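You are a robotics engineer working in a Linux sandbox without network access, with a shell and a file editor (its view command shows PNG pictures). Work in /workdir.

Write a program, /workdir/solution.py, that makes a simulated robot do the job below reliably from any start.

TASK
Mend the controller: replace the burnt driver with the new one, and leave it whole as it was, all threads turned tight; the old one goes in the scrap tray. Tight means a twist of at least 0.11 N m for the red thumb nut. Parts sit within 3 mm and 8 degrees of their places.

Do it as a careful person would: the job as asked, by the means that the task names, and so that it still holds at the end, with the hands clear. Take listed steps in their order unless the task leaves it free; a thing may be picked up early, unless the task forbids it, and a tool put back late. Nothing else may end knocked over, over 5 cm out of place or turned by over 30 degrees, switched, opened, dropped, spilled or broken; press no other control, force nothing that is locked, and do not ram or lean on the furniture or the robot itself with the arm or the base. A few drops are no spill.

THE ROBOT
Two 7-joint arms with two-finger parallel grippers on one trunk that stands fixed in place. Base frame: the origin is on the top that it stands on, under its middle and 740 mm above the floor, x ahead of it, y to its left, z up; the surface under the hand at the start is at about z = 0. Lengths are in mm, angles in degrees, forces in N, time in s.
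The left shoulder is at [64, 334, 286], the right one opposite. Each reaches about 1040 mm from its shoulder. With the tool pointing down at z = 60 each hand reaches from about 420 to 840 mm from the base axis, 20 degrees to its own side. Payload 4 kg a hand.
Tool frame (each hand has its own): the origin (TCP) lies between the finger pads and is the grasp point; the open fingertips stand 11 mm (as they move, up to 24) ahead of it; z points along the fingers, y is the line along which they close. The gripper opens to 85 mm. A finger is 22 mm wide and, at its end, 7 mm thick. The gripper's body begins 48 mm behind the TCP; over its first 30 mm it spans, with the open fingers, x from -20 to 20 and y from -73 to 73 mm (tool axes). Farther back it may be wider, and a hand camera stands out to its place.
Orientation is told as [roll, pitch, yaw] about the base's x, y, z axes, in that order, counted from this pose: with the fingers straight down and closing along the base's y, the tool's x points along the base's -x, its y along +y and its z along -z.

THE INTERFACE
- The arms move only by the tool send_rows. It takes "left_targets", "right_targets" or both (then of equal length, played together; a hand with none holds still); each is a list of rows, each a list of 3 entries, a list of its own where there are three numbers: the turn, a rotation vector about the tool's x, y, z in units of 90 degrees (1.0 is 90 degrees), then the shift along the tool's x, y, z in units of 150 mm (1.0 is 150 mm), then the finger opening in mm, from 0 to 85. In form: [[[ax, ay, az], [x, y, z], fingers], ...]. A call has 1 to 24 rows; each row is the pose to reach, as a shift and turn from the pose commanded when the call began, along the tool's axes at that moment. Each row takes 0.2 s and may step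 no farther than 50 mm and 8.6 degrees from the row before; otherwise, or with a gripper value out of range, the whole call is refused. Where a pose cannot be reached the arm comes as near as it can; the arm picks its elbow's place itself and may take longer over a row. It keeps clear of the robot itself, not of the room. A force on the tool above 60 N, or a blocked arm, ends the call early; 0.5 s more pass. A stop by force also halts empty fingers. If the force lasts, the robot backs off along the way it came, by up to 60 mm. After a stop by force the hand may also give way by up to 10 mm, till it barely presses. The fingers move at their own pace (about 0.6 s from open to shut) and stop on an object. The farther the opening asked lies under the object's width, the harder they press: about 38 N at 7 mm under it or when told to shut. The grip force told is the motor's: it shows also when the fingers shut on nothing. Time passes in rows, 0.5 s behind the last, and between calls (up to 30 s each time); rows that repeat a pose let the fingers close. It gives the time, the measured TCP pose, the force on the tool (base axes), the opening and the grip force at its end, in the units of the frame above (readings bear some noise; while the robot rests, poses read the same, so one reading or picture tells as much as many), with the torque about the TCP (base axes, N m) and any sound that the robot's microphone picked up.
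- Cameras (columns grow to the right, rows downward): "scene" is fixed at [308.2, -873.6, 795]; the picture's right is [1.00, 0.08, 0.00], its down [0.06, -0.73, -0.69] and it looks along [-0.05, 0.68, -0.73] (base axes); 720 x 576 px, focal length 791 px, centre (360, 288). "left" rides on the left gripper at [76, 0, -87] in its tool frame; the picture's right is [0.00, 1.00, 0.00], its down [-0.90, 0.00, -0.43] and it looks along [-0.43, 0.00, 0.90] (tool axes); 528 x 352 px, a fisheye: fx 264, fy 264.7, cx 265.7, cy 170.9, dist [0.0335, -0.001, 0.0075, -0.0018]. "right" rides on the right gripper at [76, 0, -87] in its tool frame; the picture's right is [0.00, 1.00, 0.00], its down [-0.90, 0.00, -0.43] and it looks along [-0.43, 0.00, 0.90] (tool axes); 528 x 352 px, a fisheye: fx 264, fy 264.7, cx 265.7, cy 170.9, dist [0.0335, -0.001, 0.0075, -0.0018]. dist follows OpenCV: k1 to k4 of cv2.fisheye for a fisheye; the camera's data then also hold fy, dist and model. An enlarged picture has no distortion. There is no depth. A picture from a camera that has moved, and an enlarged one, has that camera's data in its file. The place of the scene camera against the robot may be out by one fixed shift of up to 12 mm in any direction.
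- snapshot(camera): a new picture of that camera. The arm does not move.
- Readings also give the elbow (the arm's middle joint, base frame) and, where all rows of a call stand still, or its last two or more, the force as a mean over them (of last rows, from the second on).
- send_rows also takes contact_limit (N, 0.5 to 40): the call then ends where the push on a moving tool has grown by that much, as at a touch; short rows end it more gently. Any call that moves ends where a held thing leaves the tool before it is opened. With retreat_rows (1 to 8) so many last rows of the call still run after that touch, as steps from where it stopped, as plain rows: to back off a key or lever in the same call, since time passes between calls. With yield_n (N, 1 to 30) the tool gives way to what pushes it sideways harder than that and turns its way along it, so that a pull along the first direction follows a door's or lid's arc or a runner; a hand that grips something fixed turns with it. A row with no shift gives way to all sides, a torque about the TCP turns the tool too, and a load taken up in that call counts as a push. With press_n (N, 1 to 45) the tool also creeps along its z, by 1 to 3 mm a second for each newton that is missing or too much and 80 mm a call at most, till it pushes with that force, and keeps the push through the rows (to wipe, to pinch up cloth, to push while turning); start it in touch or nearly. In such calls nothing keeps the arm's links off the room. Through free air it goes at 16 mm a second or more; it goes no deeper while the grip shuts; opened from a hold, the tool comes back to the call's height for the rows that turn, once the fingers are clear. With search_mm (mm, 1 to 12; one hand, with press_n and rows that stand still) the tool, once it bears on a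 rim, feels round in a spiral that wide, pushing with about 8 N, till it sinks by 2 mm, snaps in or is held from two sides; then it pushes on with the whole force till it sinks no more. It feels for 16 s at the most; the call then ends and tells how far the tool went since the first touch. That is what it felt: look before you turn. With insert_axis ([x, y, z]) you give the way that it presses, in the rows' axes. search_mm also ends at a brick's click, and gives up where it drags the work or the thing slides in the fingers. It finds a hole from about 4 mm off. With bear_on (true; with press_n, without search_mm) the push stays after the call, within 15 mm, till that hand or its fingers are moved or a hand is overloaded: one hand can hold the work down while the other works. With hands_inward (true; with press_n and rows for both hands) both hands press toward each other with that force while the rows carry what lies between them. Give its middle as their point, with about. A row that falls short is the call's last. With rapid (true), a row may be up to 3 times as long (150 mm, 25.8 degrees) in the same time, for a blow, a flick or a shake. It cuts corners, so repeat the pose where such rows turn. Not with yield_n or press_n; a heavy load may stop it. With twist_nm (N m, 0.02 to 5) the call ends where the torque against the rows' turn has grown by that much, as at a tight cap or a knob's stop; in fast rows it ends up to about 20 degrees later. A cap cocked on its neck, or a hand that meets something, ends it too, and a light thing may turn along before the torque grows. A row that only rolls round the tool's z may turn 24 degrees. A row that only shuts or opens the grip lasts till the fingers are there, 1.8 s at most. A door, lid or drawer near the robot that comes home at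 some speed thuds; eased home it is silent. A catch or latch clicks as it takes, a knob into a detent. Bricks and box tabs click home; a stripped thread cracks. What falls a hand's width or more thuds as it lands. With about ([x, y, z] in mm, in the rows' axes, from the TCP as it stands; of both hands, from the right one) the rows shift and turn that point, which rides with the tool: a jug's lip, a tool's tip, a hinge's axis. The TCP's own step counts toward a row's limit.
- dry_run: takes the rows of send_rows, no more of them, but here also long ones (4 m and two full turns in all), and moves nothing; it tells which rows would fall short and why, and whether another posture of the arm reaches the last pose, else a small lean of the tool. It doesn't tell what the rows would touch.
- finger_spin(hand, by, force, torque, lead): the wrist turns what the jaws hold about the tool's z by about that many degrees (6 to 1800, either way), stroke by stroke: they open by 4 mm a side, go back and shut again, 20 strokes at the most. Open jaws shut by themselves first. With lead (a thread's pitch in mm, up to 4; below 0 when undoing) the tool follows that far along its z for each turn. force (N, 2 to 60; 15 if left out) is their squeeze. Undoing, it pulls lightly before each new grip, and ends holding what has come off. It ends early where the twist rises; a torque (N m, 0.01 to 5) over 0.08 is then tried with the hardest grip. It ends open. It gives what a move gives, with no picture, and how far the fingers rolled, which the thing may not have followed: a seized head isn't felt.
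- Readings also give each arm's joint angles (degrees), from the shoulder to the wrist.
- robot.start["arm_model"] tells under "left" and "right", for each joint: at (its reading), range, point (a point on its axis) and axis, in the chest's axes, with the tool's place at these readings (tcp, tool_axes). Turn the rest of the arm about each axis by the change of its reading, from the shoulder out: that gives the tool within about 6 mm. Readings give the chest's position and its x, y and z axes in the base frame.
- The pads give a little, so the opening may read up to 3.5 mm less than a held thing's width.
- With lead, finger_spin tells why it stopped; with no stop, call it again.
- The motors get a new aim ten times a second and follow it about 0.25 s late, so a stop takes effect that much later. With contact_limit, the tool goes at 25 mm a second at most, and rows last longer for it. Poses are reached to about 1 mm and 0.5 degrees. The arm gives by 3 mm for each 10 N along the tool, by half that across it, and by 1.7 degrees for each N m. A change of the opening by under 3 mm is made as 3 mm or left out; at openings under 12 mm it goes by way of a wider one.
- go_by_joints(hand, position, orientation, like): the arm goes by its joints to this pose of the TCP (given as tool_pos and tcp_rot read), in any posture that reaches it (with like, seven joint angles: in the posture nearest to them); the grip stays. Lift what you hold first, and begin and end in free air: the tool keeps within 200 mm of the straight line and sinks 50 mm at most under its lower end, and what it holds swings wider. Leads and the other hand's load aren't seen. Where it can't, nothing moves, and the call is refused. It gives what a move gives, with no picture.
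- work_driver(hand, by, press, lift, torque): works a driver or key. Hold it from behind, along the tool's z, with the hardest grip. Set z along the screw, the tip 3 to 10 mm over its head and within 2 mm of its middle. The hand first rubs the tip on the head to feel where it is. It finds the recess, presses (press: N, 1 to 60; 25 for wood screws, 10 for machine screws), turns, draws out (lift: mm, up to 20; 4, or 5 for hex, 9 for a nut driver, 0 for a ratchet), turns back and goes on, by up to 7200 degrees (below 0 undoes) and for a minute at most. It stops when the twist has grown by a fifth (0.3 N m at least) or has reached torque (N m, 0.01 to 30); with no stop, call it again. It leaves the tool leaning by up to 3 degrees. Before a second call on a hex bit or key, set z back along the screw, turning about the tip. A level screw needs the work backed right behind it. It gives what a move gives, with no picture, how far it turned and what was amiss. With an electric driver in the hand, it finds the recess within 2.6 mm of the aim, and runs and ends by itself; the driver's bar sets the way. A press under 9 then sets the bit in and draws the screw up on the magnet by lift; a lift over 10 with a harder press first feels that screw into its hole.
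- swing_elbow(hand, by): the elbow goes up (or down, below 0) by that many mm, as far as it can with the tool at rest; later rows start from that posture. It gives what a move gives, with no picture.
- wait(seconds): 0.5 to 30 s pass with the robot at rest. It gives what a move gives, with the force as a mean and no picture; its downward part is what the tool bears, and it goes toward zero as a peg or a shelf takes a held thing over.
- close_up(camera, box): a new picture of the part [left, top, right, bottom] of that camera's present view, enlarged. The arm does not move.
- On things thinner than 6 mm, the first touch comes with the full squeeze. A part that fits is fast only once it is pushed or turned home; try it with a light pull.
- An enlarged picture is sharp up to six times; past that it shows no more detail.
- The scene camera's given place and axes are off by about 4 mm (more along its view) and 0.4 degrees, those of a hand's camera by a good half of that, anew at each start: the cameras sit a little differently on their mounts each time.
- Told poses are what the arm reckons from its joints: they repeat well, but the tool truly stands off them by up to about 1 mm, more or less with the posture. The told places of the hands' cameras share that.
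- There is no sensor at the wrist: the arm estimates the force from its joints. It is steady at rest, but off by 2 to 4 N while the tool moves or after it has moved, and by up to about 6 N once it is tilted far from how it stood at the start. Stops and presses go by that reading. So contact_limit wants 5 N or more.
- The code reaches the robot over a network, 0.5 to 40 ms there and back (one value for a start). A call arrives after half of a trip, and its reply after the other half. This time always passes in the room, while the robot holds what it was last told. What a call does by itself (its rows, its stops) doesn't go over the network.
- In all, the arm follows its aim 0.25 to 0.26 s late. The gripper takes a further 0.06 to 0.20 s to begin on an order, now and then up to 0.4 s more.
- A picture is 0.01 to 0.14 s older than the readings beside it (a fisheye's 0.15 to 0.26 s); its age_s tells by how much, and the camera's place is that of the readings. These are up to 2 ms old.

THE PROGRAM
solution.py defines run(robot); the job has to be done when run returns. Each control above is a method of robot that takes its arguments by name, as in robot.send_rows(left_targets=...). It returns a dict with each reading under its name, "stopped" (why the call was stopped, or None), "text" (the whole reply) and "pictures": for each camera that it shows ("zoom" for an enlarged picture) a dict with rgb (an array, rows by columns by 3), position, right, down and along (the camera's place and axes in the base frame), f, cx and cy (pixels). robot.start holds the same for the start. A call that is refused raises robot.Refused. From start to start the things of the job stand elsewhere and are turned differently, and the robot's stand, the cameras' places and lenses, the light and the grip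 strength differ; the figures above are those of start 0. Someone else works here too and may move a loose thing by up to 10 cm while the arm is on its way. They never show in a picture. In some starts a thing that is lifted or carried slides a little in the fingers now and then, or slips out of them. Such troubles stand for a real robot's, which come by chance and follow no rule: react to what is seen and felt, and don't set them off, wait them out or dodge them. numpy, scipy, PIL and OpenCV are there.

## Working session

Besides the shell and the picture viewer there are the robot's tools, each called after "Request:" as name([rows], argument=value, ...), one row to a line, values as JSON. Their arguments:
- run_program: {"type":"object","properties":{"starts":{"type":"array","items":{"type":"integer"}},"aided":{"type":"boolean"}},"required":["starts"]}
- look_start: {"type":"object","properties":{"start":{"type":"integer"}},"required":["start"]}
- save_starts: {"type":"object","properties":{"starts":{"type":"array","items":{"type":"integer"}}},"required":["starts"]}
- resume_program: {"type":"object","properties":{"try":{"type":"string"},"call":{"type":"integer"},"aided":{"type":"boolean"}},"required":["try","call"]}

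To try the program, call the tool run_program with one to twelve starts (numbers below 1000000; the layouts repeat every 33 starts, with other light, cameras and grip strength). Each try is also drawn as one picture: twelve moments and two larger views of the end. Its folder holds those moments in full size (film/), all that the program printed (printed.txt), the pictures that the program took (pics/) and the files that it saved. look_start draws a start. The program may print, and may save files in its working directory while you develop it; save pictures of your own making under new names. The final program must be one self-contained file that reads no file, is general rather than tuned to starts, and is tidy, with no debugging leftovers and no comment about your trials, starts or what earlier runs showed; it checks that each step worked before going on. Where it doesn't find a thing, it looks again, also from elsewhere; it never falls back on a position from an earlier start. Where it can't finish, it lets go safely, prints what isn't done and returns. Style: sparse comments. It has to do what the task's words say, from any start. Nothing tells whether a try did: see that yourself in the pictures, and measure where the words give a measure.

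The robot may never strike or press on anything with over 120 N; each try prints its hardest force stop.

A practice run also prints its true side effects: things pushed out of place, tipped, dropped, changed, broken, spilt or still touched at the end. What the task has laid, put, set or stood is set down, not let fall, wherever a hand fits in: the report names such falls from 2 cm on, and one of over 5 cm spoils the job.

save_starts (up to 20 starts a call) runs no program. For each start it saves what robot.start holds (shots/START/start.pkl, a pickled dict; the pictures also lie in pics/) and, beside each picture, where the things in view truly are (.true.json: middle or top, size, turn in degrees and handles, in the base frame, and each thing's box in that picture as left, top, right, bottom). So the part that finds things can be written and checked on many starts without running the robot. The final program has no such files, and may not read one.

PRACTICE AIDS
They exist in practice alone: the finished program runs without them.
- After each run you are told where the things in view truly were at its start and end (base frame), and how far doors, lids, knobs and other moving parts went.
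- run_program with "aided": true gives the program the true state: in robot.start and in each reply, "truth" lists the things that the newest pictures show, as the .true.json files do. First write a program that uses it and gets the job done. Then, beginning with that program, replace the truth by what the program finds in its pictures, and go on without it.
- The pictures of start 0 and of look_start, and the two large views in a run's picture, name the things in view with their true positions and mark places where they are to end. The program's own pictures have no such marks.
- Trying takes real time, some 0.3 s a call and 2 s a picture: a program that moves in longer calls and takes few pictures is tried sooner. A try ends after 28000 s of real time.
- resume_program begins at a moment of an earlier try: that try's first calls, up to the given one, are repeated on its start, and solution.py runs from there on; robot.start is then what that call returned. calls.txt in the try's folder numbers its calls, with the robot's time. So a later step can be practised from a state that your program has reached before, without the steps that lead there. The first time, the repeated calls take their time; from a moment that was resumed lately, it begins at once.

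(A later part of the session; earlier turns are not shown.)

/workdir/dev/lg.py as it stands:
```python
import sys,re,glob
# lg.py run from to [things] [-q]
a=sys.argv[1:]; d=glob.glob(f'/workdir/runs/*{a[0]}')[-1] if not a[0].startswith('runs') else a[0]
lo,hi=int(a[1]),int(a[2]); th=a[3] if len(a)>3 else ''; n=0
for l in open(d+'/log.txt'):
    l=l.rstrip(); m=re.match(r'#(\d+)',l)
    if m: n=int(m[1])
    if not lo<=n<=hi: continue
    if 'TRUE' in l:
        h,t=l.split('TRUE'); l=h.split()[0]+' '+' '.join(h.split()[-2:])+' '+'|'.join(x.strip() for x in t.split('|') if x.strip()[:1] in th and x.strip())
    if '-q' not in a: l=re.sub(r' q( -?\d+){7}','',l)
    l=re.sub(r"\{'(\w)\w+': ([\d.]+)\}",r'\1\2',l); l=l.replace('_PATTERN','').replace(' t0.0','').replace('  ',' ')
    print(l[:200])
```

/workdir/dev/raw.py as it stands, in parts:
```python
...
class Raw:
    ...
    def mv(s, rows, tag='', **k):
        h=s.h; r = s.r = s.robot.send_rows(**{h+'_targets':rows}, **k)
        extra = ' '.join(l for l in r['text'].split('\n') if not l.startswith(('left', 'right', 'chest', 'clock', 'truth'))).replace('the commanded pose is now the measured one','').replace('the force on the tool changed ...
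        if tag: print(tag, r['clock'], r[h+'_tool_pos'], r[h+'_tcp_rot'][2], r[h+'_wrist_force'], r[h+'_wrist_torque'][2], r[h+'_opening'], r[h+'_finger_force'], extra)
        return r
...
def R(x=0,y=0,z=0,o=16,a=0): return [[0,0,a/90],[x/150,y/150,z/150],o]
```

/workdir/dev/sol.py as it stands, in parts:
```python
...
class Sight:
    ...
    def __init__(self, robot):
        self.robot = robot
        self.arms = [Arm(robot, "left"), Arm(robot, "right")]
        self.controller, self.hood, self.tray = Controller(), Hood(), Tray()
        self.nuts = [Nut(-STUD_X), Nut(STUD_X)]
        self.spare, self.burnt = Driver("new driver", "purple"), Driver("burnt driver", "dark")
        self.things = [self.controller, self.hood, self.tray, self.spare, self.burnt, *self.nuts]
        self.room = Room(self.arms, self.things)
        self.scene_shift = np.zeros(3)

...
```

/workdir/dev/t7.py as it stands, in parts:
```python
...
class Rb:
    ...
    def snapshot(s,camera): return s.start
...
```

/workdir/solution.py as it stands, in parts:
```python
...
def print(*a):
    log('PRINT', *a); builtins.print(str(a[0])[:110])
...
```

```bash
cd /workdir && for s in 0 2 4 7; do echo S$s; awk '/===== fit the new/,/===== put the hood/' runs/021_start$s/log.txt | grep "HELD\|pins off\|fit_spare/rise.*27\|short" | sed 's/new driver//; s/ q .*STOP//; s/stopped in row.*heard/heard/' | cut -c1-130; done;  python3 dev/lg.py 021_start7 200 270 N | grep -v "spot\|centred\|swivel" | sed 's/ STOP stopped in row/ STOP/; s/|N.*t0$//' | cut -c1-135
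```

```text
S0
   HELD  True -0.6 2.5 19.0 -0.3 0.0 share 0.98 err 1.1 -0.6 -0.0 tt0
   lower short 3.3
   HELD  True 0.5 2.4 19.0 0.2 0.0 share 1.00 err 1.0 -0.7 -0.0 tt1
   HELD  True 0.6 2.4 19.1 0.2 0.1 share 1.00 err -0.3 0.5 0.1 tt1
   lower short -0.5
   HELD  True 1.0 2.3 18.6 0.4 0.1 share 0.69 err -1.1 0.3 0.8 tt1
   lower short 0.5
   HELD  True 0.7 2.4 19.1 0.6 0.1 share 0.67 err -0.6 0.8 -0.2 tt1
   pins off 0.02 -0.08 5.80
#177 t366.4 fit_spare/rise l16 {'contact_limit': 27} p 203.6 -170.4 59.7 r 0.0 0.4 11.7 F -0.4 -1.6 0.0 Tz 0.09 o14.0 g25.0 heard:
S2
   HELD  True -0.1 2.6 19.0 0.2 -0.1 share 1.00 err 0.8 -0.7 0.0 tt1
   HELD  True 0.4 2.6 20.7 0.0 0.4 share 1.00 err 0.1 0.1 0.5 tt0
#155 t351.2 fit_spare/rise l3 {'contact_limit': 8} p 298.9 408.6 76.2 r -0.1 0.5 -114.9 F -0.5 0.2 -0.5 Tz -0.06 o14.0 g35.1 q -2 
   lower short 0.1
   HELD  True 0.6 2.6 20.8 -0.1 0.4 share 0.69 err 1.1 -0.4 -0.2 tt0
   lower short 0.4
   HELD  True 0.7 2.4 21.2 -0.2 0.4 share 0.68 err 1.2 -0.3 -0.2 tt3
   pins off 0.35 -0.36 5.80
#162 t359.6 fit_spare/rise l16 {'contact_limit': 27} p 298.3 409.5 61.6 r 0.0 0.5 -115.0 F -1.3 1.1 -1.6 Tz -0.12 o14.0 g34.8 hear
S4
   HELD  True 1.1 2.6 19.0 -180.4 0.0 share 1.00 err 0.2 0.8 -0.0 tt1
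   HELD  True 0.8 2.6 18.6 -180.4 0.3 share 1.00 err 0.9 0.5 0.5 tt1
#161 t335.0 fit_spare/rise r3 {'contact_limit': 8} p 133.5 127.8 74.8 r 0.1 0.5 17.0 F 1.3 1.1 -0.4 Tz 0.11 o14.0 g26.6 q 64 41 -2
   lower short 1.2
   HELD  True 1.3 2.3 19.8 -180.5 0.3 share 0.65 err 1.1 0.2 -0.2 tt1
   lower short -0.2
   HELD  True 1.2 2.4 19.6 -180.5 0.3 share 0.65 err 1.2 0.3 -0.2 tt1
   pins off -0.04 -0.07 5.80
#168 t343.9 fit_spare/rise r16 {'contact_limit': 27} p 133.8 126.9 59.8 r -0.1 -0.5 16.8 F 0.6 -0.1 0.7 Tz 0.01 o14.0 g27.0 heard:
S7
   HELD  True -1.1 2.7 19.0 -0.5 0.0 share 1.00 err 0.9 0.5 -0.0 tt1
   HELD  True -1.5 2.7 19.8 -0.9 -0.4 share 1.00 err 1.1 0.7 -0.6 tt1
   lower short -0.4
   HELD  True -1.3 2.7 19.4 -0.7 -0.4 share 0.65 err 0.4 0.4 -0.2 tt1
   lower short -0.6
   HELD  True -0.9 2.7 18.8 -0.6 -0.4 share 0.65 err -0.0 0.3 -0.2 tt1
   pins off -0.28 -0.13 5.80
#160 t331.6 fit_spare/rise r16 {'contact_limit': 27} p 130.8 -91.3 59.6 r 0.1 -0.4 101.5 F 0.1 0.7 0.1 Tz 0.09 o14.0 g29.8 heard: 
#200 close_up left N 258 -126 7 y-104 t2
  HELD thumb nut True -0.0 0.0 6.5 -60.0 -0.0 share 1.00 err 1.2 0.9 -0.5 tt2
#201 t386.6 travel/follow l8 p 143.9 -143.8 111.7 r -0.2 0.1 97.8 F -1.4 0.5 2.4 Tz -0.07 o21.3 g20.1
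#202 close_up left N 145 -145 92 y-127 t1
  match HOODED 136.1 -88.0 0.0 y95.2 0.37
  MEASURE controller True 132.0 -90.3 0.0 y102.1 share 0.83
#203 close_up left N 145 -145 93 y-127 t1
  HELD thumb nut True -0.2 0.3 6.9 -60.0 -0.6 share 0.96 err 2.0 0.6 -1.3 tt1
#204 t387.6 start_nut/lower l1 p 144.1 -145.7 96.2 r -0.2 0.1 97.9 F -0.9 -0.5 1.3 Tz -0.01 o21.3 g20.2
#205 t389.3 start_nut/lower l9 c5 p 144.3 -144.9 91.3 r -0.2 0.1 97.9 F -0.6 0.9 2.5 Tz -0.04 o20.6 g20.3 STOP 6 (left hand): the force
  lower short 3.7
#206 t390.6 screw_on/start_nut l4 p5 p 144.6 -145.0 90.8 r 0.0 -0.1 69.6 F 0.1 1.8 4.0 Tz -0.09 o20.6 g19.8
#207 t392.6 travel/follow l7 p 143.5 -145.6 110.8 r 0.1 0.1 97.4 F -0.3 1.5 0.6 Tz -0.02 o20.6 g20.2
#208 close_up left N 144 -146 91 y-127 t2
  match HOODED 133.5 -90.3 0.0 y106.1 0.44
  MEASURE controller True 131.7 -90.2 0.0 y102.4 share 0.81
#209 close_up left N 144 -146 91 y-127 t1
  HELD thumb nut True -0.7 -0.0 7.4 0.0 -0.6 share 0.96 err 1.4 0.3 -0.2 tt1
#210 t393.6 start_nut/lower l1 p 143.7 -145.3 96.7 r 0.0 0.2 97.3 F -0.5 -0.1 1.9 Tz -0.03 o20.6 g20.0
#211 t395.4 start_nut/lower l9 c5 p 143.8 -145.2 91.5 r 0.0 0.1 97.4 F -0.3 0.9 2.0 Tz 0.01 o20.6 g19.4 STOP 7 (left hand): the force o
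  lower short 3.4
#212 t396.8 screw_on/start_nut l4 p5 p 144.4 -145.0 90.7 r 0.0 0.1 69.4 F -1.3 4.7 5.1 Tz 0.04 o20.6 g19.8
#214 close_up left N 145 -145 68 y-155 t0
  MEASURE thumb nut True 145.1 -143.8 60.7 y97.5 share 1.00
#216 t402.2 screw_on/stroke l8 p 144.2 -144.4 86.0 r -0.1 0.2 165.4 F -0.6 -0.1 0.5 Tz 0.01 o20.6 g34.8
#217 t404.2 screw_on/stroke l6 t0.25 p 145.0 -143.8 85.6 r -0.5 -0.4 29.8 F -0.8 3.0 -0.5 Tz -0.01 o20.6 g34.9
#218 t407.9 screw_on/stroke l9 p 144.4 -144.5 85.6 r -0.2 0.0 165.3 F -0.6 -0.5 3.2 Tz -0.01 o20.6 g28.5
#219 t410.0 screw_on/stroke l6 t0.25 p 144.9 -144.0 85.5 r -0.4 -0.2 30.0 F -0.8 3.2 0.1 Tz 0.04 o20.6 g28.6
#220 t414.3 screw_on/stroke l9 p 144.8 -144.7 85.3 r 0.0 0.0 165.3 F -0.5 1.3 -0.1 Tz -0.03 o20.6 g27.8
#221 t416.4 screw_on/stroke l6 t0.25 p 144.6 -144.3 85.0 r -0.2 -0.2 30.0 F -0.9 2.0 1.8 Tz -0.07 o20.6 g28.0
#222 t420.0 screw_on/stroke l9 p 144.8 -144.5 84.7 r 0.1 0.0 165.3 F -1.0 -1.5 0.5 Tz 0.07 o20.6 g27.2
#223 t422.1 screw_on/stroke l6 t0.25 p 145.1 -144.0 84.3 r -0.2 -0.2 30.3 F 0.3 2.1 0.7 Tz -0.01 o20.6 g27.6
#225 close_up left N 146 -145 66 y22 t0
  MEASURE thumb nut True 145.8 -143.7 59.5 y97.5 share 0.99
#227 t427.2 screw_on/stroke l9 p 146.0 -144.7 86.6 r 0.3 -0.1 165.1 F -0.9 -1.3 0.5 Tz -0.03 o20.6 g28.3
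#228 t429.3 screw_on/stroke l6 t0.25 p 144.9 -144.3 86.2 r -0.4 0.1 29.8 F -1.5 -1.3 1.2 Tz -0.02 o20.6 g28.6
#229 t432.9 screw_on/stroke l9 p 146.1 -144.4 86.3 r 0.3 -0.1 165.0 F -2.1 -2.1 0.0 Tz 0.03 o20.6 g27.8
#230 t435.0 screw_on/stroke l6 t0.25 p 145.4 -143.9 85.7 r -0.3 0.1 30.2 F -2.8 -0.7 0.5 Tz 0.03 o20.6 g27.9
#231 t438.7 screw_on/stroke l9 p 146.1 -144.1 85.8 r 0.4 0.0 165.1 F -2.0 -1.1 0.7 Tz -0.05 o20.6 g27.6
#232 t441.2 screw_on/stroke l6 t0.25 p 146.4 -143.8 85.5 r -0.3 -0.2 30.0 F -2.3 -0.3 -0.2 Tz 0.0 o20.3 g28.1
#233 t444.7 screw_on/stroke l9 p 146.1 -143.9 85.8 r 0.0 0.0 165.0 F -2.1 -0.9 -0.1 Tz -0.04 o20.6 g27.8
#234 t446.8 screw_on/stroke l6 t0.25 p 147.3 -143.2 85.5 r -0.3 -0.2 29.6 F -1.4 3.2 0.8 Tz -0.02 o20.3 g28.3
#236 close_up left N 147 -144 65 y-161 t0
  MEASURE thumb nut True 147.2 -143.2 58.3 y97.5 share 1.00
#238 t451.6 screw_on/stroke l9 p 146.5 -144.0 85.7 r 0.0 0.2 165.3 F -2.1 -0.4 0.9 Tz -0.06 o20.3 g27.5
#239 t454.2 screw_on/stroke l6 t0.25 p 146.9 -143.5 85.4 r -0.2 0.0 29.8 F -3.1 0.0 3.4 Tz 0.01 o20.3 g27.7
#240 t457.7 screw_on/stroke l9 p 147.5 -143.9 84.7 r 0.1 0.1 165.2 F -1.6 -2.5 0.3 Tz -0.08 o20.3 g27.7
#241 t460.8 screw_on/stroke l6 t0.25 p 147.2 -143.5 84.5 r -0.3 -0.2 30.0 F -2.1 0.8 0.1 Tz 0.0 o20.3 g28.1
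#242 t464.4 screw_on/stroke l9 p 147.3 -143.7 84.0 r 0.2 -0.1 165.3 F -1.2 0.3 0.6 Tz -0.03 o20.3 g27.3
#243 t466.4 screw_on/stroke l6 t0.25 p 147.3 -143.3 83.8 r -0.2 0.0 30.2 F -1.8 1.1 1.0 Tz 0.04 o20.3 g27.4
#244 t470.1 screw_on/stroke l9 p 147.2 -143.8 84.4 r 0.0 -0.1 164.9 F -2.2 0.8 1.0 Tz 0.07 o20.3 g28.0
#245 t472.1 screw_on/stroke l6 t0.25 p 147.5 -143.3 84.2 r -0.2 0.1 30.0 F -2.8 1.8 1.0 Tz -0.04 o20.3 g27.8
#247 close_up left N 148 -144 64 y18 t0
  MEASURE thumb nut True 147.2 -143.0 57.1 y97.5 share 1.00
#249 t477.3 screw_on/stroke l9 p 147.3 -143.6 83.9 r 0.2 -0.2 165.0 F -1.8 -2.5 2.0 Tz -0.03 o20.3 g27.7
#250 t479.3 screw_on/stroke l6 t0.25 p 147.8 -142.9 83.7 r -0.2 0.0 29.8 F -1.0 1.0 -0.9 Tz 0.04 o20.3 g27.7
#251 t482.8 screw_on/stroke l9 p 147.2 -143.5 83.3 r 0.1 -0.2 165.0 F -1.0 -1.7 0.4 Tz -0.01 o20.6 g28.0
#252 t484.9 screw_on/stroke l6 t0.25 p 148.1 -142.8 83.1 r -0.3 0.1 30.0 F -2.5 0.4 0.8 Tz 0.0 o20.6 g28.0
#253 t488.5 screw_on/stroke l9 p 146.9 -143.3 83.0 r 0.3 -0.1 164.8 F -2.3 -2.2 0.5 Tz 0.03 o20.6 g28.0
#254 t490.6 screw_on/stroke l6 t0.25 p 148.7 -142.8 82.6 r -0.2 -0.3 30.1 F -0.7 2.2 1.4 Tz 0.01 o20.6 g28.5
#255 t494.2 screw_on/stroke l9 p 147.0 -143.5 83.1 r 0.1 0.1 165.3 F -1.4 -2.5 -0.1 Tz 0.05 o20.6 g27.5
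#256 t496.6 screw_on/stroke l6 t0.25 p 147.9 -143.2 82.8 r -0.4 -0.4 31.3 F -1.7 1.0 -0.1 Tz -0.17 o20.6 g28.0 STOP 6 (left hand): the 
#258 close_up left N 148 -144 63 y-157 t0
  MEASURE thumb nut True 148.1 -143.1 56.0 y97.5 share 1.00
#260 t502.2 screw_on/stroke l9 p 147.7 -143.5 82.7 r 0.3 -0.2 165.4 F -2.8 -1.1 1.8 Tz -0.07 o20.6 g27.4
#261 t503.1 screw_on/stroke l6 t0.25 p 149.3 -143.8 82.8 r -0.1 0.1 162.0 F -1.7 -0.8 -0.4 Tz 0.0 o20.6 g28.0 STOP 2 (left hand): the t
#263 close_up left N 149 -144 63 y-145 t0
  MEASURE thumb nut True 149.0 -143.3 56.0 y97.5 share 1.00
#265 t506.4 screw_on/stroke l4 p 148.4 -143.4 82.4 r 0.2 -0.1 164.9 F -0.9 -2.9 0.3 Tz -0.05 o20.6 g28.1
#266 t507.3 screw_on/stroke l6 t0.25 p 148.5 -143.4 82.3 r 0.0 -0.1 151.8 F -0.9 -0.4 -0.2 Tz -0.22 o20.6 g27.7 STOP 2 (left hand): the
#267 t508.4 screw_on/fingers l1 p 148.4 -143.4 82.3 r 0.0 -0.1 152.3 F -1.9 0.0 0.1 Tz -0.07 o35.7 g0.2
#268 t509.4 screw_on/rise l2 p 147.9 -143.3 118.2 r 0.0 0.0 152.3 F 0.2 0.0 0.5 Tz -0.01 o35.7 g0.1
===== tighten the first thumb nut
  stroke left 0.0 0.0 6.5 -5.6 0.0 67.5
  grip thumb nut left 0.0 0.0 6.5 330.0 0.0 True
#269 t511.5 travel/follow l7 p 23.3 -163.6 62.0 r -0.1 -0.1 130.6 F -0.4 2.0 2.1 Tz 0.01 o35.7 g0.2
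#270 close_up left N 149 -144 63 y-148 t0
  MEASURE thumb nut True 24.7 -163.1 0.0 y160.0 share 0.87
```

```bash
cd /workdir
cat dev/raw.py > solution.py; cat >> solution.py <<'E'
def run(robot):
    s=Raw(robot,'left')
    def y():
        r=robot.snapshot(camera='left'); c=[t['yaw'] for t in r['truth'] if t['name']=='plotter controller']
        return [t['yaw'] for t in r['truth'] if t['name']=='red thumb nut' and t['centre'][2]>20], c
    def turn(a,o,st=20,**k):
        n=int(np.ceil(abs(a)/st)); return s.mv([R(a=a*i/n,o=o) for i in range(1,n+1)],**k)
    print('start',y())
    turn(-60,29)
    for o,amount,k in [(12,0,{}),(12,0,{}),(12,0,{}),(16,30,{}),(12,0,{}),(12,0,{}),(12,30,{}),(12,0,{}),(12,0,{}),(0,30,{}),(12,0,{}),(12,0,{}),(18.5,-20,{}),(17.5,-20,{}),(16,-20,{}),(12,-20,{})]:
        r=s.mv([R(o=o)]); a=y(); out=[]
        for i in range(abs(amount)//5):
            r=turn(5*np.sign(amount),o,2.5); out.append((r['left_wrist_torque'][2],y()[0][0]))
        g=r['left_finger_force']; s.mv([R(o=29)]); print(o,g,amount,'hand',r['left_tcp_rot'][2],'grip',a[0],out,'open',y(), 'crack' in r['text'])
        turn(-amount-7,29)
E
```

```text
(no output)
```

Request:
resume_program(try="021_start7", call=259, aided=true)

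```text
start 7: the program ran to its end; ended at 580 s after 150 calls; force stops 0; side effects: none; picture: runs/022_start7/film.png
truly, at the start (base frame, mm): plotter controller middle [137.0, -90.0, 33.0], turned 101.0 degrees; fan hood middle [137.0, -90.0, 36.0], turned 101.0 degrees; driver middle [133.0, 37.0, 11.0], turned 151.0 degrees; red thumb nut middle [147.0, -145.0, 63.0], turned 101.0 degrees; red thumb nut middle [126.0, -35.0, 63.0], turned 101.0 degrees; scrap tray top [50.0, 126.0, 4.0], turned -173.0 degrees
truly, at the end (base frame, mm): plotter controller middle [136.0, -89.0, 33.0], turned 104.0 degrees; fan hood middle [136.0, -89.0, 36.0], turned 104.0 degrees; red thumb nut middle [150.0, -144.0, 63.0], turned -125.0 degrees; red thumb nut middle [24.0, -162.0, 7.0], turned -126.0 degrees; burnt driver middle [70.0, 127.0, 15.0], turned 120.0 degrees; scrap tray top [50.0, 126.0, 4.0], turned -173.0 degrees; scrap tray middle [50.0, 126.0, 14.0], turned -173.0 degrees; spares holder middle [155.0, 215.0, 6.0], turned 90.0 degrees; leaflet middle [-212.0, -1.0, 133.0], turned 107.0 degrees
start ([-157.0], [103.0])
12 34.8 0 hand 91.5 grip [-157.0] [] open ([-157.0], [103.0]) False
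12 27.9 0 hand 98.7 grip [-157.0] [] open ([-157.0], [103.0]) False
12 28.4 0 hand 105.5 grip [-156.0] [] open ([-157.0], [103.0]) False
16 19.4 30 hand 83.0 grip [-156.0] [(0.22, -157.0), (0.18, -157.0), (0.25, -157.0), (0.2, -157.0), (0.13, -157.0), (0.13, -157.0)] open ([-156.0], [104.0]) False
12 27.5 0 hand 119.6 grip [-156.0] [] open ([-156.0], [104.0]) False
12 35.0 0 hand 127.0 grip [-156.0] [] open ([-156.0], [104.0]) False
12 28.6 30 hand 104.1 grip [-156.0] [(0.26, -156.0), (0.34, -156.0), (0.12, -156.0), (0.24, -156.0), (0.2, -156.0), (0.15, -156.0)] open ([-156.0], [104.0]) False
12 27.4 0 hand 140.9 grip [-156.0] [] open ([-156.0], [104.0]) False
12 27.9 0 hand 147.6 grip [-156.0] [] open ([-156.0], [104.0]) False
0 35.0 30 hand 125.5 grip [-156.0] [(0.2, -156.0), (0.25, -156.0), (0.42, -156.0), (0.18, -156.0), (0.29, -156.0), (0.35, -156.0)] open ([-156.0], [104.0]) False
12 29.2 0 hand 161.7 grip [-156.0] [] open ([-156.0], [104.0]) False
12 35.1 0 hand 168.7 grip [-156.0] [] open ([-156.0], [104.0]) False
18.5 9.8 -20 hand -164.6 grip [-156.0] [(0.03, -156.0), (-0.08, -156.0), (-0.04, -156.0), (-0.02, -156.0)] open ([-156.0], [104.0]) False
17.5 14.2 -20 hand -157.5 grip [-156.0] [(-0.04, -156.0), (-0.09, -156.0), (-0.14, -156.0), (-0.08, -156.0)] open ([-156.0], [104.0]) False
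16 20.8 -20 hand -150.7 grip [-156.0] [(-0.18, -155.0), (-0.24, -153.0), (-0.19, -148.0), (-0.18, -144.0)] open ([-144.0], [104.0]) False
12 34.8 -20 hand -143.4 grip [-144.0] [(-0.12, -139.0), (-0.09, -135.0), (-0.06, -130.0), (0.05, -125.0)] open ([-125.0], [104.0]) False
```

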